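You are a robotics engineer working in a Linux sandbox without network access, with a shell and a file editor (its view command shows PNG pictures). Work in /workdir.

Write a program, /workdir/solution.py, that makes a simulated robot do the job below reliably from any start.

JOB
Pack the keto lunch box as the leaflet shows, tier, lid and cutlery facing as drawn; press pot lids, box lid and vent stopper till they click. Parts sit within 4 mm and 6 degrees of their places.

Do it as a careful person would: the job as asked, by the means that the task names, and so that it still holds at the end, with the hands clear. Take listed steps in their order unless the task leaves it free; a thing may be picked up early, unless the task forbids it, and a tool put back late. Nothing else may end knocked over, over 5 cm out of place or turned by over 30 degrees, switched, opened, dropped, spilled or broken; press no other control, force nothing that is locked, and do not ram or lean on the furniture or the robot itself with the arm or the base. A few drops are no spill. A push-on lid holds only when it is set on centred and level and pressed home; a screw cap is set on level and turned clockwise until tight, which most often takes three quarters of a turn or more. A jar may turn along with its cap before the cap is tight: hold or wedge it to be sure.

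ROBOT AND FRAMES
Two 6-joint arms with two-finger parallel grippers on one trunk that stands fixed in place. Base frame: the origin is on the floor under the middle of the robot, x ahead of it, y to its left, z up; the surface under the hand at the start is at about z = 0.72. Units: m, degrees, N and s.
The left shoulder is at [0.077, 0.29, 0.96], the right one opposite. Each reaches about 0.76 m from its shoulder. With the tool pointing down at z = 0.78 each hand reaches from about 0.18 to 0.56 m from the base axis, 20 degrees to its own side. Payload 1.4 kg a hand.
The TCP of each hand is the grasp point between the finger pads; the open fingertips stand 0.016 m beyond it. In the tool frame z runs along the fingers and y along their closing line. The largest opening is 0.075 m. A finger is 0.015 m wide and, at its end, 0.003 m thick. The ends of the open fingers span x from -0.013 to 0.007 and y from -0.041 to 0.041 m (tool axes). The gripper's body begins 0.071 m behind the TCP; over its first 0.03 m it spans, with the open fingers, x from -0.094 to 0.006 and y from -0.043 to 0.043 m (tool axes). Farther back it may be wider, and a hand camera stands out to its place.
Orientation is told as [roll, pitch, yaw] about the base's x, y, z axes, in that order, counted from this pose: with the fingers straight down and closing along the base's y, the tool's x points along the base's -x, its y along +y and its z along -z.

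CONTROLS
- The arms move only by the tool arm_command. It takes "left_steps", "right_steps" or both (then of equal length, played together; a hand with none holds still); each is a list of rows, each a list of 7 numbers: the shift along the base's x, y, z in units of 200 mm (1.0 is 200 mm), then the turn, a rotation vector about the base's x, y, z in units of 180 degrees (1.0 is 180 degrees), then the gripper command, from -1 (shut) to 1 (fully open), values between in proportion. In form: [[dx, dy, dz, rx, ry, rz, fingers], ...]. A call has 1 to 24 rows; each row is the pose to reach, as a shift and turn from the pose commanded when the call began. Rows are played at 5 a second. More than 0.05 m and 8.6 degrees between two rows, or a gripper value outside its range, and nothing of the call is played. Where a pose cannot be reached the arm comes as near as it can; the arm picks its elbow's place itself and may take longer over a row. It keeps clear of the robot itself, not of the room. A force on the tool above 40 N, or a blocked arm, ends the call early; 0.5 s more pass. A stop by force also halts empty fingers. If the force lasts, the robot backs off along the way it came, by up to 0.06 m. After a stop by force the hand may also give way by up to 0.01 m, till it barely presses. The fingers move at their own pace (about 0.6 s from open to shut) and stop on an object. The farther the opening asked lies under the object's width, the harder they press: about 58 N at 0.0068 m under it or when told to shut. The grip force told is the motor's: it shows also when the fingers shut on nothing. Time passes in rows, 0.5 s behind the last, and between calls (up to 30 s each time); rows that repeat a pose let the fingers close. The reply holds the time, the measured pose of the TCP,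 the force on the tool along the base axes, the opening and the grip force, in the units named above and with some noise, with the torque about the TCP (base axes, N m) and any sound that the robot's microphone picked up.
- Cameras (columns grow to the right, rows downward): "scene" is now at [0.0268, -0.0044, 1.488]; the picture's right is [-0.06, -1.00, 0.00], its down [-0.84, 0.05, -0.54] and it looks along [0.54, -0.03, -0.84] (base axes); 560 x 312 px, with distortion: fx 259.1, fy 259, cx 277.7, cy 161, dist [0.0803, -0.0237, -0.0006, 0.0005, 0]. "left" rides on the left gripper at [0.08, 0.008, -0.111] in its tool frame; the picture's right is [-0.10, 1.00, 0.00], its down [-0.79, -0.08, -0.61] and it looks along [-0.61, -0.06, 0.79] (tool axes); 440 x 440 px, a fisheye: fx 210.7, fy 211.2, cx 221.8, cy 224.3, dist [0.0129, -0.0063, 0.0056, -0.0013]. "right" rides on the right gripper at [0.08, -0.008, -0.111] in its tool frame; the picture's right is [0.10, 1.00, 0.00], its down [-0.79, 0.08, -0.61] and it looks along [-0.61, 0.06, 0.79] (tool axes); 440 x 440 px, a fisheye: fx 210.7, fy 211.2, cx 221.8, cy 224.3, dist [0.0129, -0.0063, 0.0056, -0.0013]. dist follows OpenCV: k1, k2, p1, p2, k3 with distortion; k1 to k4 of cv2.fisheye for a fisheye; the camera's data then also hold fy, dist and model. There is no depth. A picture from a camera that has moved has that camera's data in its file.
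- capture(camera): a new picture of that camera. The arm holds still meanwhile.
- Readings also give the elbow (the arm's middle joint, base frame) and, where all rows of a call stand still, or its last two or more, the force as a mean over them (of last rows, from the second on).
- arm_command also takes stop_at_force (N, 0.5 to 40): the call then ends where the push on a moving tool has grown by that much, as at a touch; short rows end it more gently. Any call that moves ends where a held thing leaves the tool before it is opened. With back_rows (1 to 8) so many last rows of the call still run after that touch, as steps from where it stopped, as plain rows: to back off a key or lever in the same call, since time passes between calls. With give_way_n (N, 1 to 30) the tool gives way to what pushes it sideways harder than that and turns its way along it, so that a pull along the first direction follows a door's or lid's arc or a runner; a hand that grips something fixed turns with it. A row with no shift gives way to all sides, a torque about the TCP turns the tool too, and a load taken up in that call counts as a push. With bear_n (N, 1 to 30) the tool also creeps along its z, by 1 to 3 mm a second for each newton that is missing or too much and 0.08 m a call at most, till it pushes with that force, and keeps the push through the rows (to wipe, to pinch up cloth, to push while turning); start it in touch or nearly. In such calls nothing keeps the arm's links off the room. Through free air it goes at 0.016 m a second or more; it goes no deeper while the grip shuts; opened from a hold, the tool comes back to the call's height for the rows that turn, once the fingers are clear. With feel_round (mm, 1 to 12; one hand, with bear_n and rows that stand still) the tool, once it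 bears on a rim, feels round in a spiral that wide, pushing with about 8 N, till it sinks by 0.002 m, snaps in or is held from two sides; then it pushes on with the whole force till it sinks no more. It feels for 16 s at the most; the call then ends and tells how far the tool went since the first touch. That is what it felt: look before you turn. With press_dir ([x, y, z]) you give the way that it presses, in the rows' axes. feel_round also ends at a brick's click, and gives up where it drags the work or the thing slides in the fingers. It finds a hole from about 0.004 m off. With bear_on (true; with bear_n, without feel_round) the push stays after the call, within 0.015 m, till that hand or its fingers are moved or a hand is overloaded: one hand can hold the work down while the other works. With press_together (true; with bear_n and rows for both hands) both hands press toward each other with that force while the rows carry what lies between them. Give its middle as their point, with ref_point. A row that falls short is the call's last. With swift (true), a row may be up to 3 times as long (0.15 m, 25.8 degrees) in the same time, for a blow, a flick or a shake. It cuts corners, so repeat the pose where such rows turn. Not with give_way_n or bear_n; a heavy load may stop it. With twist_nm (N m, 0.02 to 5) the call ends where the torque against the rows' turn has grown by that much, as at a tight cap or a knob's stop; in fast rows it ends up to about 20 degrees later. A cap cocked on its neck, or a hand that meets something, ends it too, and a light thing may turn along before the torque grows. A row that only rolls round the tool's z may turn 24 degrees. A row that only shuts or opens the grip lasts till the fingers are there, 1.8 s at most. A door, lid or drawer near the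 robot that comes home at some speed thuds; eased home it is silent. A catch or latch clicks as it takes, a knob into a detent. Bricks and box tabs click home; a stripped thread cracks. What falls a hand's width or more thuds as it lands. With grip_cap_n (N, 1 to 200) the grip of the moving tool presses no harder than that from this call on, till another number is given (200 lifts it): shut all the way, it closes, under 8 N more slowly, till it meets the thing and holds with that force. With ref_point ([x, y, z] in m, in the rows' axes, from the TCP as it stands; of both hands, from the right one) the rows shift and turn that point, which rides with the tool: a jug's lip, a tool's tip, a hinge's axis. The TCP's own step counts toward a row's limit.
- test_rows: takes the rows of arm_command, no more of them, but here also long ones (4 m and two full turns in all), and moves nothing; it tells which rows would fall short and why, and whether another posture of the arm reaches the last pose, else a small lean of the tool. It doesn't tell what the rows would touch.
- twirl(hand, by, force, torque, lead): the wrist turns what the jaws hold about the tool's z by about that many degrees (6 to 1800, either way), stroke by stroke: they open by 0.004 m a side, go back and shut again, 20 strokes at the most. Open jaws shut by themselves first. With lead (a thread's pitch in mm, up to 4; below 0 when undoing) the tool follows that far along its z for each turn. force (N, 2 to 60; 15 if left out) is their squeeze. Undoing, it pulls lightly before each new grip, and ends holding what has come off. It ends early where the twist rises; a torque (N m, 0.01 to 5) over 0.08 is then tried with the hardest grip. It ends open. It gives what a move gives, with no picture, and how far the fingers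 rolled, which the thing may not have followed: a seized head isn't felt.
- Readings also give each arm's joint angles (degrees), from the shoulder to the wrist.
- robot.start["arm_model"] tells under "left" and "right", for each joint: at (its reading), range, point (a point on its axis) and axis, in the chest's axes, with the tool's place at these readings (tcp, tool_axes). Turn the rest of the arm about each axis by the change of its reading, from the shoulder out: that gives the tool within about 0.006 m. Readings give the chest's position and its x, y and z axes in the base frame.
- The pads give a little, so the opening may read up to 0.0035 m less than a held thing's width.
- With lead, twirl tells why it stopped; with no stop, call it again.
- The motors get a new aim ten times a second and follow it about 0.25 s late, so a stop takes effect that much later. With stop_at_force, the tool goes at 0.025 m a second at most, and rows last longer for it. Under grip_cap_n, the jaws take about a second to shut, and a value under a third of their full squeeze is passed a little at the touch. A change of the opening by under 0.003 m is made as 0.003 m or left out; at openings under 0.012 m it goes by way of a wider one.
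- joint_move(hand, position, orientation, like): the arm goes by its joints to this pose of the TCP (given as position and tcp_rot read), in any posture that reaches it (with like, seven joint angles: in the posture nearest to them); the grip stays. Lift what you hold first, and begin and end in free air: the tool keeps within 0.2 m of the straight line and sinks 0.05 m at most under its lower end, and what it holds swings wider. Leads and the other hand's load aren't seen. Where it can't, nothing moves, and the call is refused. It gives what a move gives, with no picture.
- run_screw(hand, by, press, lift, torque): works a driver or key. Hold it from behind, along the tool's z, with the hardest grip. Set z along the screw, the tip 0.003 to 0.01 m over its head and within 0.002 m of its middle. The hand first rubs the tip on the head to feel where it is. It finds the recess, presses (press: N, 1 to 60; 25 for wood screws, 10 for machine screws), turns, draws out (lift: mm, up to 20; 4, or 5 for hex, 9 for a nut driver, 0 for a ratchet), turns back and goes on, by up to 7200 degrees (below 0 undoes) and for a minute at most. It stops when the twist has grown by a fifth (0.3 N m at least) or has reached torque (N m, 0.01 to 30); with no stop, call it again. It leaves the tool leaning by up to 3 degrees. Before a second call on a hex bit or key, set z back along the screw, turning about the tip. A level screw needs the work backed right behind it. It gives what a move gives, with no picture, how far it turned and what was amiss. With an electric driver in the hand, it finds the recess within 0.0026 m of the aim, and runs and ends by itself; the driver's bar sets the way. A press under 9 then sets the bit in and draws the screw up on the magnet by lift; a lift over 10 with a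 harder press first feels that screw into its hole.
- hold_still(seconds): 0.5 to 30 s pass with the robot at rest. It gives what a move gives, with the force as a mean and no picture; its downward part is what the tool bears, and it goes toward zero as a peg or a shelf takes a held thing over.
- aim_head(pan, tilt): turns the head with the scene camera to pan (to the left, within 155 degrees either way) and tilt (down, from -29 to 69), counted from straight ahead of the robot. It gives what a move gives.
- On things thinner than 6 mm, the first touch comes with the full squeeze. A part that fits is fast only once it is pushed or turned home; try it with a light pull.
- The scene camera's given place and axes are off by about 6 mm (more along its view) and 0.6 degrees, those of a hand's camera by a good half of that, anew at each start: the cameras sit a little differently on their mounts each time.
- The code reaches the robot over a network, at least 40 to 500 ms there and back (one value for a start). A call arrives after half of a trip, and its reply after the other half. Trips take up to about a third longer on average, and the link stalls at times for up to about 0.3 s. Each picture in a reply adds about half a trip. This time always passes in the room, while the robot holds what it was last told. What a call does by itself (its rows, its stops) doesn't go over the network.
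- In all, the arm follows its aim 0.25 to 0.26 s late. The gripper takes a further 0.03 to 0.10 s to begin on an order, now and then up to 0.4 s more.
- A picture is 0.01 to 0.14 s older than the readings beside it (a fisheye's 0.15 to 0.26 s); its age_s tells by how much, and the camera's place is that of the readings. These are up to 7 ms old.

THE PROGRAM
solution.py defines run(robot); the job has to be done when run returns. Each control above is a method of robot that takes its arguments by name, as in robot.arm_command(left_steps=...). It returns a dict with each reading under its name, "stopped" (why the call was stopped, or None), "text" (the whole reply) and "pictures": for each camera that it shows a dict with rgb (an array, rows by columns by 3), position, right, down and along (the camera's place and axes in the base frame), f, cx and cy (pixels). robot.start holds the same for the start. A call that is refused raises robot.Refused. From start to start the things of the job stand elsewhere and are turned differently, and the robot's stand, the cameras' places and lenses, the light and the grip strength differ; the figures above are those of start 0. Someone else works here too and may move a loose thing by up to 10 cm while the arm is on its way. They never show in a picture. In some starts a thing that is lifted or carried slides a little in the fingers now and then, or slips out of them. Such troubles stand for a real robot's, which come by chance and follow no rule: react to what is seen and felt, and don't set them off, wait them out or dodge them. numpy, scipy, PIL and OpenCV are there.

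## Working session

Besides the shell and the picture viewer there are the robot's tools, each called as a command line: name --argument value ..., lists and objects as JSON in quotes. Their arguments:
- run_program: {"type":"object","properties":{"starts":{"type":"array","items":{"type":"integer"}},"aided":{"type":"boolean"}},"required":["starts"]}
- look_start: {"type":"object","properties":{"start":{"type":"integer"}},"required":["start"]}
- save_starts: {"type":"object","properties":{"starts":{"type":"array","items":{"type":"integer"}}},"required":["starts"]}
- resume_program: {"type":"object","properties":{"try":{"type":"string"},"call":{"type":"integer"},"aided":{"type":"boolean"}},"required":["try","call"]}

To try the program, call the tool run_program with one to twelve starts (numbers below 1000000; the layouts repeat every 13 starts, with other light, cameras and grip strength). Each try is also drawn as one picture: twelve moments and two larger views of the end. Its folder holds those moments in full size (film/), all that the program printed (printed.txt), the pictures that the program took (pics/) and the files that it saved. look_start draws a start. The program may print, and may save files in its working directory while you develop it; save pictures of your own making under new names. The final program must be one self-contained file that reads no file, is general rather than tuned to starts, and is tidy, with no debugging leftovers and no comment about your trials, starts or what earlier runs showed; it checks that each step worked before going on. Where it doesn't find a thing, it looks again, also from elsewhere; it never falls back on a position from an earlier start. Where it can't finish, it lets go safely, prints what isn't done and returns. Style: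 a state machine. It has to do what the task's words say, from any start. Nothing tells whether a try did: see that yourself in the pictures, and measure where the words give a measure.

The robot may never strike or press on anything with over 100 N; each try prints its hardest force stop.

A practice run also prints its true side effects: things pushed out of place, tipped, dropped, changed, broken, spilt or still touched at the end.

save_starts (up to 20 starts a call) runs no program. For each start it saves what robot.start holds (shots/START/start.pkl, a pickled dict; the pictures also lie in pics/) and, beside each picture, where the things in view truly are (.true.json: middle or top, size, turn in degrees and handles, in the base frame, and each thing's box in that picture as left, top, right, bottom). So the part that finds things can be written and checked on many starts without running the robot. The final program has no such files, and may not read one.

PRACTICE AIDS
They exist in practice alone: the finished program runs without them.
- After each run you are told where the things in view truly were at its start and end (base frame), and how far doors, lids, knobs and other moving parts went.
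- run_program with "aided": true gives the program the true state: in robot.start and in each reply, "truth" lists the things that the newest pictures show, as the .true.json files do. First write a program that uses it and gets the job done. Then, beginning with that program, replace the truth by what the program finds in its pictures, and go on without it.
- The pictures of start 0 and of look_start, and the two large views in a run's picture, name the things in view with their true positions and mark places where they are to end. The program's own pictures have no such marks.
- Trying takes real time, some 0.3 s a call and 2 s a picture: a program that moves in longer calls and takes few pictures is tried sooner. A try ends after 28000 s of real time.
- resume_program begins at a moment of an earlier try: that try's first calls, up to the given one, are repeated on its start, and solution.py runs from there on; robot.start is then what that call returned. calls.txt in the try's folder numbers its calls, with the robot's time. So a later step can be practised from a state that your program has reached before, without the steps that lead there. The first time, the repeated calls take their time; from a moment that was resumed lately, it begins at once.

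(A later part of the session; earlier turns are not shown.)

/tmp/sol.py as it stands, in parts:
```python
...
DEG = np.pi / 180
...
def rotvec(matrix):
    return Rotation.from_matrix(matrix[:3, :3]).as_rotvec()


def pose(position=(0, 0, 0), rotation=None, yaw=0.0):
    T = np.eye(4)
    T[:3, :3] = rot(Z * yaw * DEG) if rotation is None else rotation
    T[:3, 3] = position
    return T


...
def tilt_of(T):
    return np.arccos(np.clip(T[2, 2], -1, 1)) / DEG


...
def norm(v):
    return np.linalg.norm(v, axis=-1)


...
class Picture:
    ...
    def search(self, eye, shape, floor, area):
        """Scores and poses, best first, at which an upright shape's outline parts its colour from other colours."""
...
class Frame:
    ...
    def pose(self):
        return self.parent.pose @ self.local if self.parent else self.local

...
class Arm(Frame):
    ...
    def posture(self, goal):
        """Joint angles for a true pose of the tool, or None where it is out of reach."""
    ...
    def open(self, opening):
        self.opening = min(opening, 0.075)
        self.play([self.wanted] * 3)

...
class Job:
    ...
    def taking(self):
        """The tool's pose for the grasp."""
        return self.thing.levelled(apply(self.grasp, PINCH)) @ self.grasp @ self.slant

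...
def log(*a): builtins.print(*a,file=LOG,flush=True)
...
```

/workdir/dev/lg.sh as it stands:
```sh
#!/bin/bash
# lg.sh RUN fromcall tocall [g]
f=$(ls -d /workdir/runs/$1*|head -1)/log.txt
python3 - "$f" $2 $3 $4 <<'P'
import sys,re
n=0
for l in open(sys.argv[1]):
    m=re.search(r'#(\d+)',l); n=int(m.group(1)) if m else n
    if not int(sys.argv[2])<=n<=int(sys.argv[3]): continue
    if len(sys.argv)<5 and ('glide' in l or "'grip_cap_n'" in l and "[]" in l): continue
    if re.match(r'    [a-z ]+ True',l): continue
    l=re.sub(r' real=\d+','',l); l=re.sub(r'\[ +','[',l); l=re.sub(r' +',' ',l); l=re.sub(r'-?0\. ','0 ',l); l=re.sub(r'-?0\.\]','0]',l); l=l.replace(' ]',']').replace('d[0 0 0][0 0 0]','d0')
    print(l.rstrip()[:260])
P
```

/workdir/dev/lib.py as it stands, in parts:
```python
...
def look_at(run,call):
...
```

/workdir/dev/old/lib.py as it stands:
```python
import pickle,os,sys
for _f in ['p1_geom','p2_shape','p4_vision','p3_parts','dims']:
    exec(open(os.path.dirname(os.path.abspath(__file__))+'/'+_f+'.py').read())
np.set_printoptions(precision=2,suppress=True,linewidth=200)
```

```bash
cd /workdir; dev/lg.sh 026_start50 60 165
```

```text
check 1 cradle #62 t=212
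 look #63 cam[1.2 -0.9 -0.1] | box 119 0.87 d[0.3 0.2 0][0 0 0] | cradle 120 0.68 d[-0.8 0.6 0][0 0 0.1] | err[2. -5.7 0.4] tilt 0.1/0 | off[-0.1 0 0][0 0 -0.1] lift 0.0 Fz -3.2 w 25.0
 look #65 cam[0.9 0.4 0.1] | box 111 0.78 d0 | cradle 121 0.65 d[0 0.1 0][0 -0.1 0.1] | err[2.1 -5.7 0.4] tilt 0.0/0 | off[-0.1 0.1 0][0 -0.1 0] lift 0.0 Fz 1.0 w 25.0
 errors 1:0.03
 truth [0.335, -0.375, 0.748] [0.724, 0.772] -90.0 0
next_step 2 cradle #65 t=216
plan 2 ice pack #65 t=216
 grasp right lean 8 yaw -90 -> -0 [477.1 -449.3 750.8] [337.2 -460.8 747.4]
approach 2 ice pack #65 t=216
 look #67 cam[0.6 -0.1 0.3] | ice pack 94 0.91 d[0.4 -0.3 -0.1][0 0 0] | err[2.5 -7.1 -0.5] tilt 0.4/0
pick 2 ice pack #67 t=222
 look #69 cam[0.6 0.3 0] | ice pack 79 0.38 d[22. -0.9 -0.3][0 -0.4 0.8] | err[3.5 -77. -0.9] tilt 0.0/0
next_step 2 ice pack #69 t=228
plan 2 ice pack #69 t=228
 grasp right lean 8 yaw 91 -> -0 [499.5 -449.4 750.2] [337.7 -461.2 747.5]
approach 2 ice pack #69 t=228
 look #72 cam[0.1 0 -0.7] | ice pack 94 0.36 d[-1.4 5.1 -0.6][-0.1 -0.2 0.8] | err[2. -71.9 -1.5] tilt 0.2/0
pick 2 ice pack #72 t=240
 look #74 cam[0.2 1.9 -0.5] | ice pack 94 0.24 d[-0.1 -0.1 0][0 0 0] | err[1.9 -71.9 -1.5] tilt 0.2/0
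next_step 2 ice pack #74 t=247
plan 2 ice pack #74 t=247
 grasp right lean 12 yaw -89 -> -0 [497.5 -430.8 749.7] [322.5 -461.3 747.6]
approach 2 ice pack #74 t=247
 look #77 cam[1. 0.6 -0.4] | ice pack 94 0.39 d[0.9 2.6 -0.8][-0.5 0 -0.3] | err[2.8 -69.3 -2.3] tilt 0.6/0
pick 2 ice pack #77 t=259
 look #79 cam[0.9 0.1 0.1] | ice pack 94 0.38 d[1. 2.3 0][0.5 0 -0.1] | err[3.8 -67. -2.3] tilt 0.2/0
 look #83 cam[0.9 -0.2 -0.2] | err[3.8 -66.8 -2.2] tilt 0.7/0
carry 2 ice pack #84 t=286
 look #86 cam[0.5 -1. -0.3] | ice pack 71 0.56 d[0.3 -0.1 0.4][-0.3 -0.2 0.1] | err[4.5 -65.7 -1.2] tilt 1.7/2 | off[24.2 -155.4 84.8][1.4 1. -88.7] lift 84.7 Fz -2.2 w 49.6
 look #88 cam[1.6 0.9 0.5] | box 154 0.63 d[0.1 0.7 0][0 0 0] | ice pack 70 0.53 d[0 0.2 0.1][0.1 -0.2 0] | err[63.1 -6. -0.5] tilt 8.4/9 | off[3.9 -2.5 96.2][0.4 8.5 0.4] lift 93.7 Fz -0.9 w 49.6
align 2 ice pack #90 t=305
 look #94 cam[0.4 0.1 -0.2] | box 94 0.52 d[1.6 -3.3 0][-0.1 -0.1 -1.] | ice pack 37 0.30 d0 | err[54.1 -12.7 -33.5] tilt 8.9/40 | off[0.8 -10.5 12.1][-0.5 8.9 1.] lift 9.4 Fz 2.8 w 49.6
lost 2 ice pack #94 t=322
carry 2 ice pack #94 t=322
 look #96 cam[0.8 0.4 -0.3] | ice pack 70 0.29 d0 | err[51.9 -10.5 -39.] tilt 8.5/46 | off[-177.6 -9.3 80][-0.8 9.4 88.6] lift 88.4 Fz -3.2 w 49.6
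 look #98 cam[0.3 -0.6 0.5] | ice pack 70 0.25 d0 | err[2.8 -56.2 -36.2] tilt 3.9/42 | off[-17.1 7.3 84.2][2.1 3.6 -0.3] lift 88.0 Fz -0.9 w 49.6
align 2 ice pack #100 t=343
 look #102 cam[0.4 0.1 0] | ice pack 71 0.27 d0 | err[6. -58.4 -34.9] tilt 0.2/40 | off[-0.7 1.6 20.5][0.2 0 0.4] lift 20.7 Fz -1.8 w 49.6
lower 2 ice pack #102 t=348
 look #105 cam[0.2 -0.4 0.1] | ice pack 70 0.22 d0 | err[6.6 -58.2 -33.9] tilt 1.0/40 | off[2.9 -1.4 9.4][-0.4 -0.7 0.2] lift 10.2 Fz 3.4 w 49.6
release 2 ice pack #105 t=360
check 2 ice pack #109 t=370
 look #110 cam[0.3 -0.2 0.5] | ice pack 94 0.39 d[0.2 1.7 0][0 0 0.4] | err[6.5 -78.2 -2.4] tilt 0.0/0 | off[2.7 0.8 -0.1][0.1 0.2 0.6] lift 0.2 Fz -1.7 w 66.6
 errors 1:0.20
 truth [0.496, -0.361, 0.737] [0.728, 0.746] 2.0 0
next_step 2 ice pack #110 t=370
plan 2 ice pack #110 t=370
 grasp right lean 4 yaw 92 -> -1 [502.4 -437.9 748.7] [335.4 -463.6 747.6]
approach 2 ice pack #110 t=370
 look #113 cam[-0.2 0.5 -0.5] | ice pack 94 0.37 d[-0.5 6.2 0][0 0 0.4] | err[5.8 -72. -2.4] tilt 0.0/0
pick 2 ice pack #113 t=383
 look #115 cam[-0.2 0.3 -0.3] | ice pack 94 0.05 d[0 0.1 0][0 0 0] | err[5.9 -71.9 -2.4] tilt 0.0/0
next_step 2 ice pack #115 t=390
plan 2 ice pack #115 t=390
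 grasp right lean 12 yaw -88 -> -1 [501.9 -432.8 748.8] [334.1 -463.2 747.7]
approach 2 ice pack #115 t=390
 look #118 cam[0.6 0.9 0.1] | ice pack 94 0.39 d[0.6 6.6 -0.1][0 0 -0.1] | err[6.2 -65.3 -2.5] tilt 0.0/0
pick 2 ice pack #118 t=403
 look #120 cam[0 -1.5 0] | ice pack 94 0.38 d[0.2 0 0.2][0.3 0 0] | err[6.4 -65.4 -2.3] tilt 0.3/0
 look #123 cam[0.7 0 0] | err[6.4 -65.2 -2.] tilt 0.8/0
carry 2 ice pack #124 t=423
 look #127 cam[1.2 -1.4 1.5] | ice pack 71 0.68 d[0.1 0.1 0][0.3 -0.3 0] | err[6.8 -65. -1.6] tilt 2.5/2 | off[40.7 -158. 82.5][2.4 0.6 -87.] lift 82.9 Fz -3.0 w 49.3
 look #129 cam[1. 0.3 0.1] | box 135 0.65 d[0.3 0.3 0][0 0 0] | ice pack 71 0.57 d[0 0.2 0.2][0.2 -0.1 0] | err[63.5 -8. 0] tilt 8.7/9 | off[2. -0.2 92.6][0.8 8.7 0] lift 90.5 Fz -1.8 w 49.3
align 2 ice pack #130 t=438
 look #134 cam[0.1 -0.2 0.3] | box 104 0.19 d0 | ice pack 48 0.35 d[0.7 -0.2 11.4][0.8 0 -0.6] | err[54.8 -11.9 -27.5] tilt 8.9/37 | off[2.2 -4. 24.2][-0.2 8.9 -0.6] lift 21.3 Fz 0.4 w 49.6
 look #138 cam[0.2 0.2 0.1] | box 89 0.06 d0 | ice pack 44 0.41 d[0.3 -2.1 -4.8][1.7 0.1 0.1] | err[53.5 -13.2 -38.8] tilt 8.9/43 | off[0.9 -2.5 9.8][1.7 8.7 0] lift 8.7 Fz 9.1 w 49.6
 look #142 cam[0 0.3 0] | box 86 0.12 d0 | ice pack 40 0.35 d[0 -0.4 1.1][-0.9 -0.1 -0.1] | err[52.9 -13.4 -37.2] tilt 8.6/43 | off[0.7 -2.3 11.4][-1. 8.6 0] lift 9.5 Fz 4.1 w 49.6
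 look #146 cam[0 0.1 -0.4] | box 88 0.11 d0 | ice pack 32 0.43 d[-0.6 7.5 -10.6][16.4 0.2 0] | err[47.5 -15.8 -49.1] tilt 18.8/44 | off[-1.9 5.7 0.9][16.3 9. -1.2] lift 16.5 Fz 3.8 w 49.6
lower 2 ice pack #146 t=507
 look #152 cam[0.5 0.1 0.3] | box 97 0.75 d[1.1 -2.3 0][0 0 -0.3] | ice pack 0 0.00 d0 | err[51.6 -15.5 -48.6] tilt 9.5/43 | off[0.4 1.5 2.][1.3 9.4 0.4] lift 0.4 Fz 4.2 w 49.6
release 2 ice pack #152 t=536
check 2 ice pack #156 t=546
 look #157 cam[0.4 0.1 0.3] | box 160 0.75 d[-0.3 -0.8 0][0 0 -0.2] | ice pack 62 0.11 d[-0.1 -0.3 0][0 0 0.2] | err[51.4 -7.7 -43.5] tilt 0.2/43 | off[0.4 -0.5 0][0 0 0.5] lift 0.7 Fz -2.6 w 56.6
 look #160 cam[0.7 -0.3 0.1] | box 83 0.62 d[0.2 -0.3 0.1][0 0 -0.1] | cradle 145 0.86 d[0 -0.1 0][0 0 0] | ice pack 84 0.40 d[-3.5 -9.2 0][0 0 8.1] | err[60 -11.6 -43.4] tilt 0.2/43 | off[-3. -9.7 0][0 0 8.7] lift 0.7 Fz 0.2 w 56.6
 look #162 cam[-0.3 0 -0.1] | box 122 0.70 d[0.1 -0.3 0][0 0 0] | cradle 104 0.56 d0 | ice pack 78 0.06 d[0 -0.1 0][0 0 0] | err[59.7 -11.7 -43.4] tilt 0.2/43 | off[-3. -9.8 0][0 0 8.7] lift 0.7 Fz -1.2 w 56.6
 errors 1:0.18 2:2.57
next_step 2 ice pack #162 t=560
plan 2 ice pack #162 t=560
 grasp right lean -4 yaw 7 -> -2 [294.7 -473.1 747.7] [284.8 -462.9 747.7]
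approach 2 ice pack #162 t=560
 look #164 cam[0 0.2 0.1] | ice pack 82 0.08 d0 | err[59.4 -11.8 -43.4] tilt 0.2/43
next_step 2 ice pack #164 t=564
plan 2 ice pack #164 t=564
 grasp right lean 4 yaw -3 -> -2 [300.3 -461.8 754.] [331. -464.6 747.8]
approach 2 ice pack #164 t=564
```

```bash
cd /workdir && cat dev/rw.py dev/zz.py dev/ov.py dev/lib.py
```

```text
from lib import *
ims=[]
for a in sys.argv[1:]:
    run,cs=a.split(':')
    for c in cs.split(','):
        J,st,tr=look_at(run,int(c)); im=np.zeros((440,440,3),np.uint8); r=(J.bench.picture.rgb*1.15).clip(0,255)[:440,:440,::-1]; im[:r.shape[0],:r.shape[1]]=r
        cv2.putText(im,f'{run[-2:]} {c} {st}',(5,20),0,.6,(255,255,255)); ims.append(im[:380])
montage(ims,3)
from lib import *
# zz.py RUN:CALL:u:v:half ... raw zoom with believed outline (small dots)
ims=[]
for a in sys.argv[1:]:
    run,c,*r=a.split(':'); J,state,truth=look_at(run,int(c)); b=J.bench; t=J.thing; T=b.known
    rim=b.picture.outlines([x.shape for x in T+b.fingers],[inv(b.camera.pose)@x.pose for x in T+b.fingers],range(len(T)))
    if len(r)==3: u,v,h=map(int,r)
    else: h=int(r[0]); u,v=b.picture.project(apply(inv(b.camera.pose)@t.pose,t.shape.middle)).astype(int).clip(h,439-h)
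    s=400/(2*h); im=255*(b.picture.rgb/255*1.15).clip(0,1)**.8
    im=cv2.resize(im[v-h:v+h,u-h:u+h,::-1].astype(np.uint8),(400,400),interpolation=cv2.INTER_CUBIC)
    for p in rim.pixel: cv2.circle(im,tuple(int(x*16) for x in (p-[u-h,v-h]+.5)*s-.5),14,(0,255,0),-1,cv2.LINE_AA,4)
    cv2.putText(im,f'{run[-2:]} {c} {state}',(5,20),0,.6,(255,255,255)); ims.append(im)
montage(ims,min(3,len(ims)))
import sys,glob,cv2,numpy as np
d=glob.glob(f'/workdir/runs/{sys.argv[1]}*')[0]; a=sys.argv[2:]; fs=sorted(glob.glob(d+'/o*.jpg')); num=lambda f:int(f[-8:-4])
sel=[f for f in fs if int(a[0].split('-')[0])<=num(f)<=int(a[0].split('-')[1])] if '-' in a[0] else [f for f in fs if str(num(f)) in a]
ims=[cv2.imread(f) for f in sel]; ims=[cv2.resize(i,(660,500)) if i.shape[1]!=660 else i for i in ims]
n=3 if len(ims)>4 or len(ims)==3 else 2
if len(ims)>6: n=4; ims=[cv2.resize(i,(495,375),interpolation=cv2.INTER_AREA) for i in ims]
ims+=[ims[0]*0]*(-len(ims)%n); cv2.imwrite('/workdir/v/a.png',np.vstack([np.hstack(ims[i:i+n]) for i in range(0,len(ims),n)]))
import pickle,os,sys,glob,time,json
for _f in sorted(glob.glob(os.environ.get('SRC','/workdir/src')+'/[0-8]*.py')): exec(compile(open(_f).read(),_f,'exec'))
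np.set_printoptions(precision=2,suppress=True,linewidth=200)
def draw(pic,rim,s=2):
    im=cv2.resize(pic.rgb[...,::-1].clip(0,255).astype(np.uint8),None,fx=s,fy=s,interpolation=cv2.INTER_CUBIC)
    for p,w in zip(rim.pixel,getattr(rim,'share',np.ones(len(rim.pixel)))): cv2.circle(im,tuple(int(v) for v in ((p+.5)*s-.5)*16),12,(0,255,0) if w>.5 else (0,0,255),-1,cv2.LINE_AA,4)
    return im
def montage(ims,n,name='a'):
    ims=list(ims)+[ims[0]*0]*(-len(ims)%n); cv2.imwrite(f'/workdir/v/{name}.png',np.vstack([np.hstack(ims[i:i+n]) for i in range(0,len(ims),n)]))
NAMES={'upper tier':'tier','dip pot':'pot','hard boiled egg':'egg','waxed cheese round':'cheese','lunch fork':'fork','lunch spoon':'spoon','egg cradle':'cradle'}
def truth_list(things):
    return [(NAMES.get(t['name'],t['name']),pose([*t['centre'][:2],t['foot_top_z'][0]],yaw=t['yaw'])) for t in things]
def true_world(i):
    O=[]
    for f in sorted(glob.glob(f'/workdir/shots/{i%13}/pics/*.true.json')):
        for n,T in truth_list(json.load(open(f))['things']):
            if not any(n==m and norm(T[:3,3]-U[:3,3])<.01 for m,U in O): O.append((n,T))
    d=dict(O); R=d['cradle']@pose([-.474,.28,0]); Tt=d['tier']
    return O+[('box',pose([.6053,-.0498,.72],yaw=-90)),('lid',Tt@pose([0,.1886,0])),('pot lid',R@pose([.6365,-.394,0])),('pot lid',R@pose([.6365,-.47,0])),('stopper',pose([.4645,-.1403,.728])),
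      ('right tray',R@pose([.5543,-.4,-.008])),('middle tray',pose([.435,-.0506,.72])),('left tray',Tt@pose([0,.094,-.008]))]
def load_pics(d):
    out=[]
    for f in sorted(glob.glob(f'/workdir/runs/{d}/pics/*.png'),key=lambda f:(int(os.path.basename(f).split('_')[0]),f)):
        if not os.path.exists(f[:-3]+'json'): continue
        j=json.load(open(f[:-3]+'json')); j['rgb']=cv2.imread(f)[...,::-1]; b=os.path.basename(f)[:-4].split('_'); j['call']=int(b[0]); j['cam']=b[1]; out.append(j)
    return out
def start_of(i):
    class Rb: start=pickle.load(open(f'/workdir/shots/{i}/start.pkl','rb'))
    return Rb
def replay(run,i,extra=None):
    """EKF over a recorded tour; gives views with per-picture refitted poses of the things in the camera's frame"""
    B=Belief(); arms={h:Arm(B,start_of(i),h) for h in('left','right')}; things=[]
    for a in arms.values(): a.limits[2,0]=0.05
    for n,T in true_world(i):
        if 'tray' in n: continue
        t=Thing(B,n,SHAPES[n]); s=spread(3,.3,.1,1) if n in('box','lid','pot lid','stopper') else spread(.4,.3,.1,.3)
        if n=='divider': s=np.array([.001,.002,.0003,.06,.002,.01])
        t.put(None,T,s); things.append(t)
    views=[]; pics=load_pics(run); light={}
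    for p in pics:
        if p['cam']=='scene': continue
        light.setdefault(p['cam'],Picture(p).table_light())
    for p in pics:
        if p['cam']=='scene': continue
        a=arms[p['cam']]; pic=Picture(p,light[p['cam']]); T=pic.camera@inv(a.mount)
        e=a.errors.copy(); a.errors=e*0; q=a.posture(T); a.errors=e
        if q is None: q=a.inverse(T,a.joints)[0]
        a.wanted=q; a.arrive(T,q)
        before=a.camera.pose
        B.observe(pic,a.camera,things+a.fingers)
        views.append(dict(p=p,pic=pic,cam=p['cam'],call=p['call'],C=a.camera.pose,tool=a.pose,rim=B.rim,jump=untwist(inv(before)@a.camera.pose),
                          seen={k:(t.shown,round(t.match,2)) for k,t in enumerate(things) if t.shown>=10},rel=[inv(a.camera.pose)@t.pose for t in things]))
    return B,arms,things,views
def ortho(v,k,area,z,s=6,axes=(0,1,2)):
    T=v['rel'][k]; x=np.arange(area[0],area[1],1/s); y=np.arange(area[3],area[2],-1/s)
    P=np.zeros((len(y),len(x),3)); P[...,axes[0]]=x; P[...,axes[1]]=y[:,None]; P[...,axes[2]]=z
    Q=apply(T,P*MM); px=v['pic'].project(Q); im=v['pic'].sample(px); ok=v['pic'].shows(px)&(Q[...,2]>0)
    return im*ok[...,None]
def grid(im,area,s=6,step=10,gain=1.0):
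    im=np.ascontiguousarray((im*gain)[...,::-1].clip(0,255).astype(np.uint8)); o=im.copy()
    for x in range(int(np.ceil(area[0]/step))*step,int(area[1])+1,step):
        u=int((x-area[0])*s); cv2.line(o,(u,0),(u,im.shape[0]),(255,255,255),1); cv2.putText(im,str(x),(u+2,10),0,.35,(0,255,255))
    for y in range(int(np.ceil(area[2]/step))*step,int(area[3])+1,step):
        u=int((area[3]-y)*s); cv2.line(o,(0,u),(im.shape[1],u),(255,255,255),1); cv2.putText(im,str(y),(2,u-2),0,.35,(0,255,255))
    return cv2.addWeighted(im,.85,o,.15,0)
def load_views():
    V=pickle.load(open('/workdir/dev/views.pkl','rb'))
    for v in V: v['pic']=Picture(v['p'],v['light'])
    return V
def best_views(V,name,point,n,normal=Z,minmatch=.6,hide=True):
    R=[]
    for v in V:
        for k,nm in enumerate(v['names']):
            if nm!=name or v['match'][k]<minmatch: continue
            Q=apply(v['rel'][k],np.array(point)*MM); eye=inv(v['rel'][k])[:3,3]
            if not v['pic'].shows(v['pic'].project(Q)) or Q[2]<0: continue
            if hide and any(SHAPES[m].hides(inv(T)[:3,3],apply(inv(T),Q[None]),-.001)[0] for m,T in zip(v['names'],v['rel'])): continue
            R.append((dot(unit(eye-np.array(point)*MM),normal)/norm(Q)**2,v,k))
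    R.sort(key=lambda r:-r[0]); return [(v,k) for _,v,k in R[:n]]
class Tape:
    class Refused(Exception): pass
    def __init__(s,run): s.start,s.tape=pickle.load(open(f'/workdir/runs/{run}/tape.pkl','rb')); s.n=0
    def __getattr__(s,name):
        def call(**k):
            while s.tape[s.n][0]!=name:
                if name=='arm_command': return s.last
                s.n+=1
            s.n+=1; r=s.tape[s.n-1][2]
            if name=='arm_command': s.last=r
            return r
        return call
OFFLINE=True; OPT={}
_h=open('/workdir/dev/hook.py').read(); exec(_h[_h.index('import io,zlib'):_h.index('_cap=Bench')])
class Spy: pass
_L={}
def look_at(run,call):
    d=glob.glob(f'/workdir/runs/{run}*')[0]; r=loads(open(d+f'/l{call:04d}.pkl','rb').read()); b=r[0].bench
    for t in b.things: t.props=getattr(t,'props',[])
    cam=next((s for s,a in b.arms.items() if a.camera is b.camera),'scene')
    if (d,cam) not in _L and os.path.exists(f'{d}/pics/000_{cam}.png'):
        j=json.load(open(f'{d}/pics/000_{cam}.json')); j['rgb']=cv2.imread(f'{d}/pics/000_{cam}.png')[...,::-1]; _L[d,cam]=Picture(j).table_light()
    if (d,cam) in _L: p=b.picture; p.light=_L[d,cam]; p.rgb=np.minimum(p.raw/np.float32(p.light),np.float32(255/np.max(p.light)))
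    return r
```

```bash
cd /workdir/dev && timeout 100 python3 ov.py 026_start50 67 69 72 74 77 79 86 88
```

```text
(no output)
```

View /workdir/v/a.png

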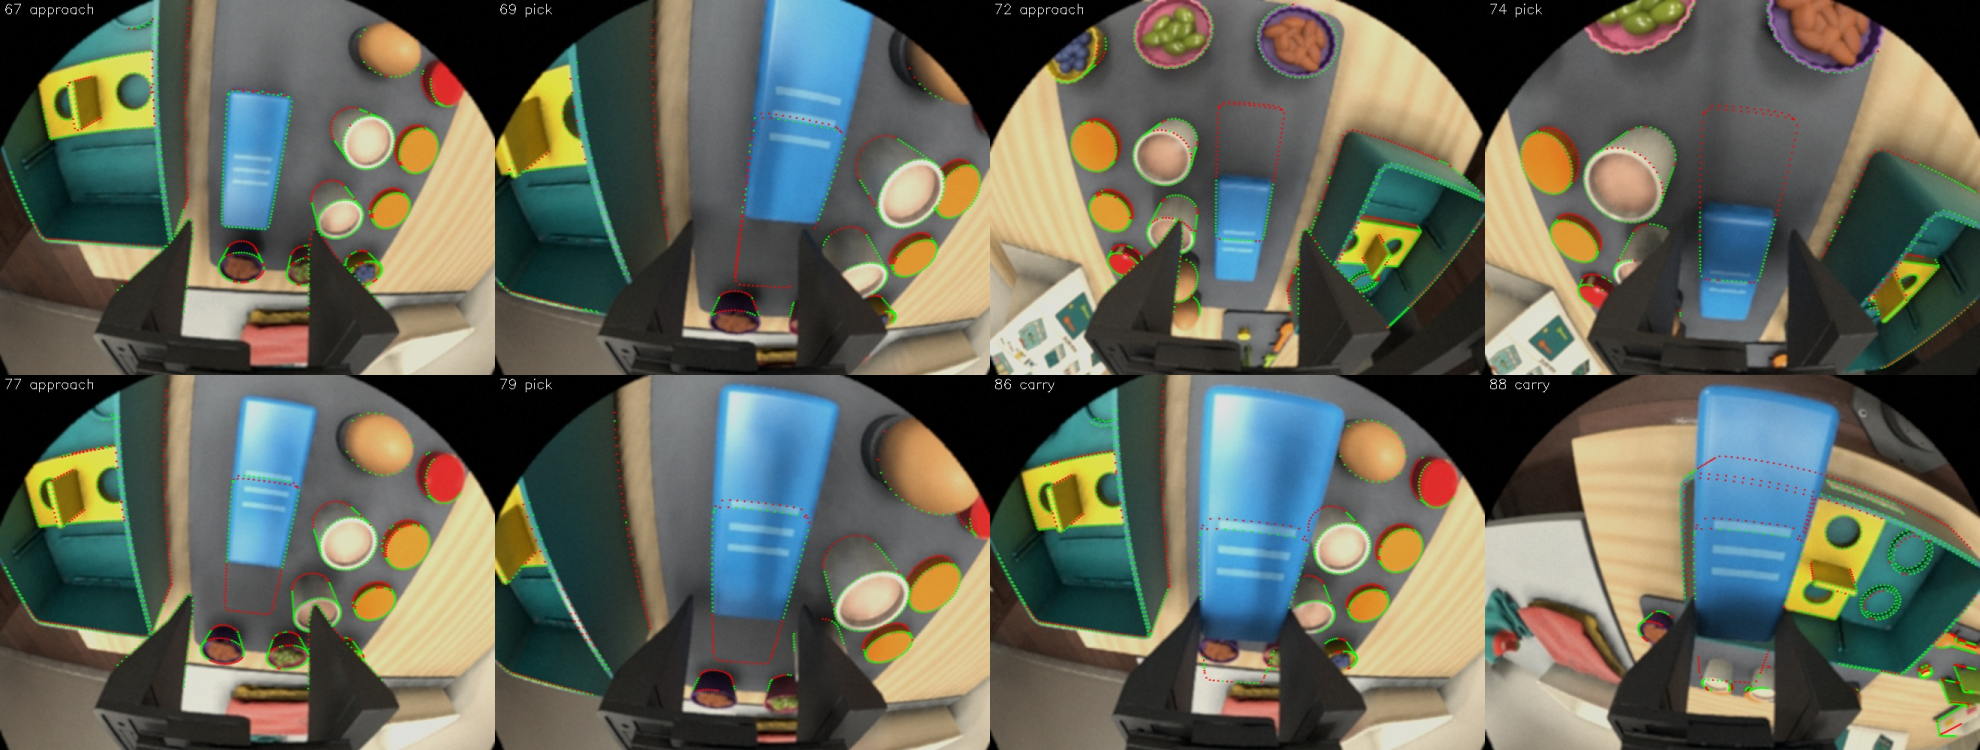

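```bash
cd /workdir/dev && cat > ms.py <<'E'
# ms.py RUN... : match of the step's thing per state, for fits that were right / wrong
import sys,glob,re,numpy as np
A={}
for r in sys.argv[1:]:
  for d in sorted(glob.glob(f'/workdir/runs/{r}*')):
    for l in open(d+'/log.txt'):
        m=re.match(r'(\w+) (\d+) (.*?) ?#(\d+)',l)
        if m: st,name=m[1],m[3]
        elif l.startswith('  look') and st in('approach','pick','carry','align','check'):
            q=re.findall(r'\| %s (\d+) (\S+) d'%name,l); e=re.search(r'err\[(.*?)\]',l)
            if q and int(q[-1][0])>=10:
                err=np.linalg.norm(np.array(e[1].split(),float)[:2]) if e else 0
                A.setdefault((st,name),[]).append((float(q[-1][1]),err,d[-11:],re.search(r'#(\d+)',l)[1]))
for k in sorted(A):
    v=A[k]; g=np.array([x[0] for x in v if x[1]<15]); 
    print('%-9s%-14s'%k,len(g),np.percentile(g,[0,5,25,50]).round(2),'wrong:',[(x[0],int(x[1]),x[2][-2:],x[3]) for x in v if x[1]>=15 and x[0]>.33][:7])
E
python3 ms.py 023 024 026
```

```text
align    almond cup     31 [0.69 0.7  0.75 0.78] wrong: [(0.74, 15, '32', '510')]
align    blueberry cup  34 [0.75 0.76 0.81 0.84] wrong: [(0.86, 16, '32', '574')]
align    box            35 [0.79 0.82 0.83 0.84] wrong: []
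align    cheese         108 [0.7  0.74 0.76 0.78] wrong: [(0.84, 15, '50', '396'), (0.84, 15, '50', '421'), (0.84, 15, '50', '445'), (0.84, 15, '50', '471'), (0.85, 15, '50', '495'), (0.84, 15, '50', '520'), (0.83, 15, '50', '544')]
align    cradle         41 [0.84 0.85 0.86 0.87] wrong: []
align    divider        107 [0.66 0.75 0.9  0.92] wrong: [(0.66, 16, '36', '599'), (0.66, 17, '36', '610'), (0.66, 17, '36', '621'), (0.64, 15, '36', '659'), (0.66, 15, '36', '663'), (0.7, 15, '36', '679'), (0.66, 16, '36', '681')]
align    egg            68 [0.61 0.66 0.72 0.76] wrong: []
align    fork           37 [0.83 0.88 0.89 0.9 ] wrong: []
align    ice pack       76 [0.39 0.44 0.54 0.74] wrong: [(0.35, 56, '50', '134'), (0.41, 55, '50', '138'), (0.35, 54, '50', '142'), (0.43, 50, '50', '146'), (0.43, 53, '55', '95'), (0.36, 69, '55', '162'), (0.39, 66, '55', '166')]
align    lid            74 [0.83 0.85 0.91 0.91] wrong: []
align    olive cup      43 [0.65 0.71 0.8  0.81] wrong: []
align    pot            77 [0.65 0.74 0.77 0.8 ] wrong: []
align    pot lid        140 [0.71 0.77 0.8  0.84] wrong: []
align    spoon          38 [0.77 0.9  0.9  0.91] wrong: [(0.91, 15, '32', '689')]
align    stopper        65 [0.85 0.87 0.89 0.9 ] wrong: []
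align    tier           90 [0.75 0.84 0.87 0.89] wrong: [(0.89, 15, '32', '480'), (0.89, 15, '32', '484')]
approach almond cup     36 [0.31 0.36 0.68 0.8 ] wrong: [(0.6, 18, '32', '496')]
approach blueberry cup  34 [0.55 0.66 0.73 0.8 ] wrong: [(0.85, 19, '32', '555'), (0.86, 15, '36', '864')]
approach box            42 [0.19 0.36 0.76 0.8 ] wrong: []
approach cheese         102 [0.08 0.36 0.84 0.9 ] wrong: [(0.93, 15, '50', '406'), (0.93, 15, '50', '431'), (0.92, 15, '50', '455'), (0.92, 15, '50', '481'), (0.92, 15, '50', '530'), (0.92, 15, '50', '625')]
approach cradle         36 [0.7  0.72 0.78 0.81] wrong: []
approach divider        71 [0.5  0.7  0.83 0.88] wrong: [(0.9, 15, '35', '425'), (0.37, 23, '59', '462'), (0.38, 23, '59', '473'), (0.38, 24, '59', '482'), (0.4, 24, '59', '491'), (0.39, 24, '59', '500'), (0.41, 24, '59', '509')]
approach egg            66 [0.69 0.84 0.9  0.91] wrong: []
approach fork           33 [0.87 0.87 0.89 0.9 ] wrong: []
approach ice pack       64 [0.55 0.69 0.78 0.88] wrong: [(0.36, 71, '50', '72'), (0.39, 69, '50', '77'), (0.37, 72, '50', '113'), (0.39, 65, '50', '118'), (0.37, 29, '50', '166'), (0.41, 28, '50', '171'), (0.38, 27, '50', '175')]
approach lid            69 [0.28 0.86 0.89 0.9 ] wrong: []
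approach olive cup      37 [0.53 0.62 0.85 0.88] wrong: [(0.88, 19, '32', '523')]
approach pot            74 [0.78 0.87 0.89 0.91] wrong: []
approach pot lid        139 [0.   0.91 0.92 0.93] wrong: []
approach spoon          32 [0.9  0.92 0.92 0.93] wrong: []
approach stopper        33 [0.91 0.92 0.93 0.93] wrong: []
approach tier           67 [0.42 0.73 0.88 0.9 ] wrong: [(0.89, 16, '50', '846')]
carry    almond cup     61 [0.69 0.77 0.8  0.82] wrong: [(0.76, 17, '32', '505')]
carry    blueberry cup  61 [0.79 0.8  0.81 0.82] wrong: [(0.83, 19, '32', '567'), (0.88, 15, '32', '569'), (0.81, 15, '36', '875')]
carry    box            71 [0.45 0.82 0.85 0.88] wrong: []
carry    cheese         152 [0.69 0.76 0.81 0.83] wrong: [(0.83, 15, '50', '367'), (0.87, 15, '50', '416'), (0.87, 15, '50', '418'), (0.87, 15, '50', '442'), (0.86, 15, '50', '465'), (0.86, 15, '50', '467'), (0.86, 15, '50', '490')]
carry    cradle         70 [0.84 0.85 0.87 0.88] wrong: []
carry    divider        140 [0.63 0.86 0.91 0.92] wrong: [(0.93, 15, '32', '426'), (0.93, 15, '35', '433')]
carry    egg            132 [0.71 0.74 0.79 0.83] wrong: []
carry    fork           68 [0.83 0.85 0.88 0.9 ] wrong: []
carry    ice pack       88 [0.65 0.73 0.76 0.87] wrong: [(0.56, 65, '50', '86'), (0.53, 63, '50', '88'), (0.68, 65, '50', '127'), (0.57, 64, '50', '129'), (0.73, 67, '55', '80'), (0.59, 64, '55', '82'), (0.38, 52, '55', '89')]
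carry    lid            128 [0.8  0.84 0.89 0.91] wrong: []
carry    olive cup      65 [0.69 0.78 0.81 0.82] wrong: [(0.82, 17, '32', '536')]
carry    pot            136 [0.75 0.79 0.82 0.84] wrong: []
carry    pot lid        264 [0.71 0.8  0.83 0.85] wrong: []
carry    spoon          64 [0.88 0.9  0.91 0.91] wrong: []
carry    stopper        64 [0.81 0.84 0.89 0.9 ] wrong: []
carry    tier           127 [0.76 0.84 0.87 0.89] wrong: [(0.89, 15, '32', '477'), (0.86, 15, '35', '494'), (0.87, 16, '50', '854')]
check    almond cup     77 [0.23 0.31 0.54 0.59] wrong: []
check    blueberry cup  79 [0.62 0.68 0.75 0.79] wrong: [(0.81, 16, '32', '581'), (0.85, 16, '32', '583')]
check    box            35 [0.72 0.74 0.8  0.83] wrong: []
check    cheese         184 [0.35 0.48 0.81 0.85] wrong: [(0.42, 15, '48', '250'), (0.39, 15, '50', '328'), (0.92, 15, '50', '404'), (0.93, 15, '50', '429'), (0.92, 15, '50', '453'), (0.92, 15, '50', '479'), (0.92, 15, '50', '503')]
check    cradle         71 [0.61 0.64 0.69 0.73] wrong: []
check    divider        161 [0.31 0.63 0.74 0.81] wrong: [(0.86, 15, '32', '411'), (0.66, 16, '32', '439'), (0.74, 16, '32', '441'), (0.74, 15, '36', '634'), (0.77, 17, '36', '715'), (0.43, 20, '44', '439'), (0.39, 23, '59', '460')]
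check    egg            162 [0.36 0.5  0.54 0.61] wrong: []
check    fork           78 [0.87 0.9  0.91 0.92] wrong: [(0.92, 15, '32', '725')]
check    ice pack       132 [0.52 0.65 0.75 0.81] wrong: [(0.39, 78, '50', '110'), (0.4, 61, '50', '160'), (0.4, 84, '55', '102'), (0.36, 94, '55', '140')]
check    lid            110 [0.83 0.89 0.91 0.91] wrong: []
check    olive cup      97 [0.44 0.53 0.6  0.65] wrong: [(0.64, 15, '32', '551')]
check    pot            156 [0.66 0.73 0.81 0.85] wrong: []
check    pot lid        231 [0.83 0.86 0.9  0.92] wrong: []
check    spoon          77 [0.87 0.9  0.92 0.92] wrong: [(0.92, 15, '32', '696'), (0.92, 15, '32', '699')]
check    stopper        81 [0.91 0.91 0.92 0.92] wrong: []
check    tier           118 [0.53 0.71 0.86 0.9 ] wrong: [(0.8, 15, '32', '491'), (0.78, 15, '32', '494')]
pick     almond cup     33 [0.21 0.25 0.57 0.69] wrong: [(0.44, 18, '32', '498')]
pick     blueberry cup  33 [0.31 0.35 0.4  0.47] wrong: [(0.52, 19, '32', '557'), (0.48, 15, '36', '866')]
pick     box            39 [0.27 0.69 0.78 0.81] wrong: []
pick     cheese         96 [0.01 0.28 0.76 0.84] wrong: [(0.88, 15, '50', '408'), (0.89, 15, '50', '433'), (0.89, 15, '50', '457'), (0.88, 15, '50', '483'), (0.9, 15, '50', '532'), (0.89, 15, '50', '627')]
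pick     cradle         35 [0.64 0.71 0.75 0.78] wrong: []
pick     divider        71 [0.5  0.65 0.74 0.81] wrong: [(0.48, 15, '50', '809'), (0.39, 24, '59', '465'), (0.38, 24, '59', '475'), (0.4, 24, '59', '484'), (0.39, 24, '59', '493'), (0.38, 24, '59', '502'), (0.38, 25, '59', '511')]
pick     egg            66 [0.62 0.82 0.88 0.9 ] wrong: []
pick     fork           33 [0.82 0.85 0.88 0.88] wrong: []
pick     ice pack       58 [0.28 0.48 0.61 0.86] wrong: [(0.38, 77, '50', '69'), (0.38, 67, '50', '79'), (0.38, 65, '50', '120'), (0.36, 70, '55', '74'), (0.39, 70, '55', '106'), (0.36, 70, '55', '110'), (0.4, 82, '55', '144')]
pick     lid            68 [0.16 0.78 0.87 0.91] wrong: []
pick     olive cup      37 [0.51 0.6  0.65 0.74] wrong: [(0.66, 18, '32', '526')]
pick     pot            71 [0.54 0.67 0.82 0.88] wrong: []
pick     pot lid        136 [0.   0.82 0.87 0.89] wrong: []
pick     spoon          32 [0.87 0.88 0.91 0.92] wrong: []
pick     stopper        33 [0.89 0.89 0.9  0.92] wrong: []
pick     tier           67 [0.44 0.72 0.85 0.88] wrong: [(0.88, 16, '50', '848')]
```

```bash
cd /workdir && dev/lg.sh 026_start55 60 75 | cut -c1-200; dev/lg.sh 026_start60 416 432 g| cut -c1-200;  dev/lg.sh 026_start57 630 646 g| cut -c1-200
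```

```text
check 1 cradle #60 t=187
 look #61 cam[1.4 0.3 0.3] | box 117 0.90 d[0.4 0 0][0 0 0] | cradle 120 0.76 d[-0.5 0.5 -0.1][0.1 0 0.2] | err[5.5 -10.4 0.5] tilt 0.1/0 | off[0.3 -0.8 -0.1][0.1 0 0.2] lift 0.1 Fz -2.9 w 25.1
 look #63 cam[0.7 -0.3 0] | box 111 0.85 d[0.2 -0.1 0][0 0 0] | cradle 119 0.74 d[0 0.1 -0.1][0 0 0.1] | err[5.6 -10.5 0.4] tilt 0.1/0 | off[0.3 -0.6 -0.2][0.2 0 0.3] lift 0.0 Fz 0.7 w 25.1
 errors 1:0.19
 truth [0.335, -0.372, 0.748] [0.724, 0.772] -90.0 0
next_step 2 cradle #63 t=190
plan 2 ice pack #63 t=190
 grasp right lean 8 yaw -90 -> -1 [483. -455.3 752.4] [340.9 -462.2 747.7]
approach 2 ice pack #63 t=190
 look #65 cam[1.1 -0.9 0] | ice pack 94 0.88 d[0 0 -0.1][0.1 0 0] | err[6.4 -13. -0.7] tilt 0.6/0
pick 2 ice pack #65 t=197
 look #67 cam[0.1 0.3 -0.6] | ice pack 94 0.05 d[0.1 0 0][0 0 0] | err[-16.5 -63. -0.7] tilt 0.6/0
next_step 2 ice pack #67 t=202
plan 2 ice pack #67 t=202
 grasp right lean 8 yaw -90 -> -1 [483. -455.4 752.4] [340.9 -462.4 747.7]
approach 2 ice pack #67 t=202
 look #69 cam[0.9 -0.7 0.1] | ice pack 86 0.44 d[22.6 -5.6 -0.2][0.1 0.1 -0.4] | err[6.1 -68.7 -1.1] tilt 0.7/0
next_step 2 ice pack #69 t=207
plan 2 ice pack #69 t=207
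 grasp right lean 8 yaw -91 -> -1 [504.4 -431.3 750.4] [310.9 -462. 747.8]
approach 2 ice pack #69 t=207
 look #71 cam[-0.6 -1. 0] | ice pack 94 0.38 d[0.2 0 -0.3][0.2 0.1 0.3] | err[6.3 -68.7 -1.4] tilt 1.0/0
pick 2 ice pack #71 t=212
 look #74 cam[0 -0.3 -0.2] | ice pack 94 0.36 d[2.6 -1.2 -1.1][0.6 0 2.7] | err[8.9 -70 -2.6] tilt 1.5/0
 look #416 cam[0.5 0.4 -0.2] | box 114 0.89 d[0.2 -0.3 -0.1][0 -0.1 0.1] | cradle 52 0.60 d0 | ice pack 53 0.67 d[-0.1 0 0][0 0 0] | cheese 15 0.87 d0 | cheese 53 0.88 d0 | divider 76 0.87 d[0.2 0.1 0
 errors 1:0.30 2:0.36 7:0.39 8:0.15 11:0.11
 truth [0.298, -0.358, 0.754] [0.724, 0.784] 180.0 0
next_step 12 divider #416 t=1326
plan 12 divider #416 t=1326
 grasp right lean 8 yaw 91 -> -0 [484.1 3.4 779.8] [298.1 -438.5 776.9]
approach 12 divider #416 t=1326
 look #419 cam[0 -0.3 0] | divider 113 0.90 d[-0.7 5.5 0][6.3 0 0.4] | err[-0.5 0.1 -0.7] tilt 3.1/3
pick 12 divider #419 t=1340
 glide #420 miss [30.7 25.1 28.5][4.5 -6. 0.1] bias [0 0 0][0 0 0] F [3.5, 3.9, -0.1]
 glide #421 miss [15.1 8.7 2.8][0.5 -0.7 -0.1] bias [15. 15. 24.3][3.9 -5.1 0.1] F [-2.7, -1.4, 0.3]
 look #422 cam[0 0.2 0.2] | divider 61 0.92 d[0.3 0 0][0.1 0 0] | err[-0.4 0.4 -0.6] tilt 2.9/3
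 glide #423 miss [9.6 4.2 -1.9][-0.6 0.8 0.2] bias [15. 15. 25.][4.3 -5.7 0] F [-5.7, -4.4, -1.5]
 glide #424 miss [9.2 2.8 -5.1][-0.4 0.6 0] bias [15. 15. 23.4][3.8 -5. 0.2] F [-5.8, -3.4, -0.4]
 glide #425 miss [9.6 2.7 0.1][0.1 -0.3 0] bias [15. 15. 19.1][3.4 -4.5 0.2] F [-8.0, -5.9, -0.1]
 glide #426 miss [8.7 4. -1.9][0 0.2 0.1] bias [15. 15. 19.2][3.5 -4.8 0.2] F [3.9, 3.6, 0.4]
 glide #427 miss [10.3 1. 2.6][-0.2 0 -0.3] bias [15. 15. 17.5][3.6 -4.6 0.3] F [9.7, 7.2, -0.6]
withdraw 12 divider #427 t=1380
 glide #429 miss [-4.2 -6.2 -4.8][-1.5 2.3 -0.1] bias [15. 15. 19.7][3.4 -4.6 0] F [10.8, 8.6, -0.5]
next_step 12 divider #430 t=1389
plan 12 divider #430 t=1389
 grasp right lean 24 yaw 90 -> -0 [485. 25.2 779.3] [320.4 -438.5 776.6]
approach 12 divider #430 t=1389
 look #432 cam[-1.6 1.1 -0.1] | divider 96 0.74 d[0.3 -2.8 0.1][5.2 0 -0.6] | err[-0.9 -0.3 -0.4] tilt 2.3/6
pick 12 divider #432 t=1393
 look #630 cam[-0.4 -0.9 0.2] | box 102 0.91 d[-0.1 0.3 -0.1][0.1 0 0.1] | cradle 126 0.80 d0 | ice pack 71 0.72 d0 | cheese 56 0.90 d0 | cheese 55 0.87 d[-0.1 0 0][0 0 0] | divider 73 0.82 d[0.1 -0.2
 errors 1:0.25 2:0.71 7:0.59 8:0.56 11:0.34
 truth [0.331, -0.334, 0.754] [0.724, 0.784] 180.0 0
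next_step 12 divider #630 t=2082
plan 12 divider #630 t=2082
 grasp right lean 8 yaw 91 -> -0 [483.3 -2.2 779.8] [331.2 -421.1 777.3]
approach 12 divider #630 t=2082
 look #632 cam[0.3 -0.5 -0.4] | divider 113 0.88 d[-1.8 3.6 0][4.3 0 0.3] | err[-0.3 -7.6 -0.5] tilt 3.0/2
pick 12 divider #632 t=2091
 glide #633 miss [33.4 24.1 31.8][4.8 -6.4 0.2] bias [0 0 0][0 0 0] F [9.7, 8.1, -1.9]
 glide #634 miss [20.6 7.2 6.6][0.7 -0.9 -0.2] bias [15. 15. 25.][4.1 -5.4 0.1] F [-6.6, -3.7, -0.8]
 look #636 cam[0.4 -1.7 0] | divider 69 0.91 d[0.6 0.4 0][0.6 0 -0.1] | err[-0.4 -7. -0.5] tilt 2.4/2
 glide #637 miss [11.9 2.8 -1.7][-0.9 1.2 0] bias [15. 15. 25.][4.7 -6.2 0] F [-7.0, -4.6, 0.3]
 glide #638 miss [14. 1.8 2.9][0 0.2 -0.2] bias [15. 15. 23.6][4. -5.2 0] F [-8.7, -6.1, -0.5]
 glide #639 miss [14.7 3. 1.2][0.1 -0.1 -0.1] bias [15. 15. 25.][4. -5. -0.1] F [-5.0, -2.9, -1.3]
 glide #640 miss [13. 3.9 2.5][0 -0.2 0.3] bias [15. 15. 25.][4.1 -5.1 -0.2] F [-7.4, -5.0, -1.2]
 glide #641 miss [12.5 0.8 0.8][-0.4 0.4 -0.2] bias [15. 15. 25.][4.1 -5.2 0.1] F [9.2, 7.5, -0.5]
withdraw 12 divider #641 t=2131
 glide #643 miss [-5.7 -10.3 -12.6][-2.1 2.9 0.2] bias [15. 15. 25.][3.8 -4.9 -0.1] F [-3.1, -2.8, -0.9]
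next_step 12 divider #644 t=2140
plan 12 divider #644 t=2140
 grasp right lean 20 yaw 90 -> -0 [484.1 -5.6 779.6] [329.1 -421.2 777.2]
approach 12 divider #644 t=2140
 look #646 cam[-0.9 0.7 -0.5] | divider 113 0.69 d[-4.4 -4.7 0.1][1.2 0 -1.2] | err[-2. -10.4 -0.2] tilt 1.2/6
pick 12 divider #646 t=2145
```

```bash
cd /workdir/dev && cat > t60.py <<'E'
from lib import *
for run,cs in (('026_start60',(419,422,432)),('026_start57',(632,636,646))):
  for c in cs:
    J,st,tr=look_at(run,c); a=J.arm
    print(run,c,st,'joints',a.joints/DEG,'wanted',a.wanted/DEG,'ordered',a.ordered/DEG,'posture',None if a.posture(J.taking) is None else a.posture(J.taking)/DEG)
print(a.limits/DEG)
E
timeout 100 python3 t60.py; sed -n 415,430p ../runs/026_start60/calls.txt | cut -c1-200
```

```text
026_start60 419 approach joints [ 38.91  58.08  47.93  60.86  88.94 -53.62] wanted [ 39.13  58.35  48.64  60.26  88.44 -54.09] ordered [ 39.13  58.35  48.64  60.26  88.44 -54.09] posture [ 39.23  61.7   56.27  49.31  88.44 -54.06]
026_start60 422 pick joints [ 37.54  66.4   40.11  69.12  82.45 -55.41] wanted [ 37.2   70.53  38.46  73.19  82.3  -55.61] ordered [ 37.53  66.37  40.62  68.73  82.36 -55.39] posture None
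026_start60 432 approach joints [ 35.41  58.87  46.19  54.94  69.81 -55.09] wanted [ 34.93  59.96  46.78  58.36  69.23 -55.58] ordered [ 35.29  58.57  46.11  54.6   69.21 -55.23] posture [ 34.97  62.91  53.91  48.26  69.24 -55.54]
026_start57 632 approach joints [ 38.2   61.07  42.32  65.56  86.29 -52.98] wanted [ 38.27  61.19  43.17  65.02  85.87 -53.45] ordered [ 38.27  61.19  43.17  65.02  85.87 -53.45] posture [ 38.26  63.85  51.68  53.86  85.95 -53.37]
026_start57 636 pick joints [ 37.11  65.62  42.37  68.53  81.35 -54.3 ] wanted [ 36.62  70.4   39.04  73.78  81.32 -54.79] ordered [ 36.95  65.47  42.4   68.53  81.28 -54.6 ] posture None
026_start57 646 approach joints [ 33.9   56.57  47.46  58.12  71.52 -55.62] wanted [ 33.23  58.89  48.27  61.58  71.16 -56.67] ordered [ 33.56  56.45  48.15  57.75  70.84 -56.1 ] posture [ 33.29  61.86  55.36  51.5   71.17 -56.61]
[[-141.  166.]
 [ -81.  111.]
 [  42.  168.]
 [ -81.   81.]
 [   9.  171.]
 [-111.  111.]]
415 1326.5 s arm_command
416 1326.8 s capture
417 1336.5 s arm_command
418 1339.7 s arm_command
419 1340.0 s capture
420 1346.1 s arm_command
421 1351.7 s arm_command
422 1351.9 s capture
423 1357.8 s arm_command
424 1363.3 s arm_command
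425 1368.9 s arm_command
426 1374.4 s arm_command
427 1380.2 s arm_command
428 1381.7 s arm_command
429 1387.7 s arm_command
430 1389.0 s arm_command
```

```bash
cd /workdir/dev && cat > t60.py <<'E'
from lib import *
for run,cs in (('026_start60',(419,422,432)),('026_start57',(632,636,646))):
  for c in cs:
    J,st,tr=look_at(run,c); a=J.arm
    print(run,c,st,'thing',J.thing.position*1e3,rotvec(J.thing.pose)/DEG,tilt_of(J.thing.pose),'taking',J.taking[:3,3]*1e3,J.taking[:3,2],'arm',a.position*1e3,a.pose[:3,2])
E
timeout 100 python3 t60.py
```

```text
026_start60 419 approach thing [492.55   2.75 728.26] [-7.38 -7.28 89.39] 9.346379204877017 taking [484.08   3.42 779.75] [ 0.16  0.14 -0.98] arm [487.37   0.28 846.66] [ 0.17  0.13 -0.98]
026_start60 422 pick thing [487.11   2.04 727.39] [-2.46 -2.38 89.97] 3.0802099545754826 taking [484.86   2.67 779.51] [ 0.    0.14 -0.99] arm [469.44  -5.89 806.66] [-0.01  0.13 -0.99]
026_start60 432 approach thing [487.1    2.37 727.39] [-2.34 -2.27 89.95] 2.9342933747334006 taking [484.96  25.16 779.26] [ 0.    0.41 -0.91] arm [497.74  38.47 849.98] [ 0.07  0.44 -0.89]
026_start57 632 approach thing [489.91  -2.77 728.03] [-5.65 -5.77 89.72] 7.273126443391893 taking [483.31  -2.25 779.79] [ 0.13  0.14 -0.98] arm [484.98  -2.38 844.68] [ 0.14  0.14 -0.98]
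026_start57 636 pick thing [486.3   -4.56 727.55] [-2.32 -2.43 90.17] 3.0206733787267313 taking [484.09  -4.03 779.67] [-0.    0.14 -0.99] arm [464.18 -12.71 803.02] [-0.02  0.13 -0.99]
026_start57 646 approach thing [485.88  -3.97 727.54] [-1.85 -1.94 90.12] 2.4155661847316243 taking [484.11  -5.55 779.58] [-0.    0.34 -0.94] arm [497.99  11.97 861.77] [ 0.08  0.4  -0.91]
```

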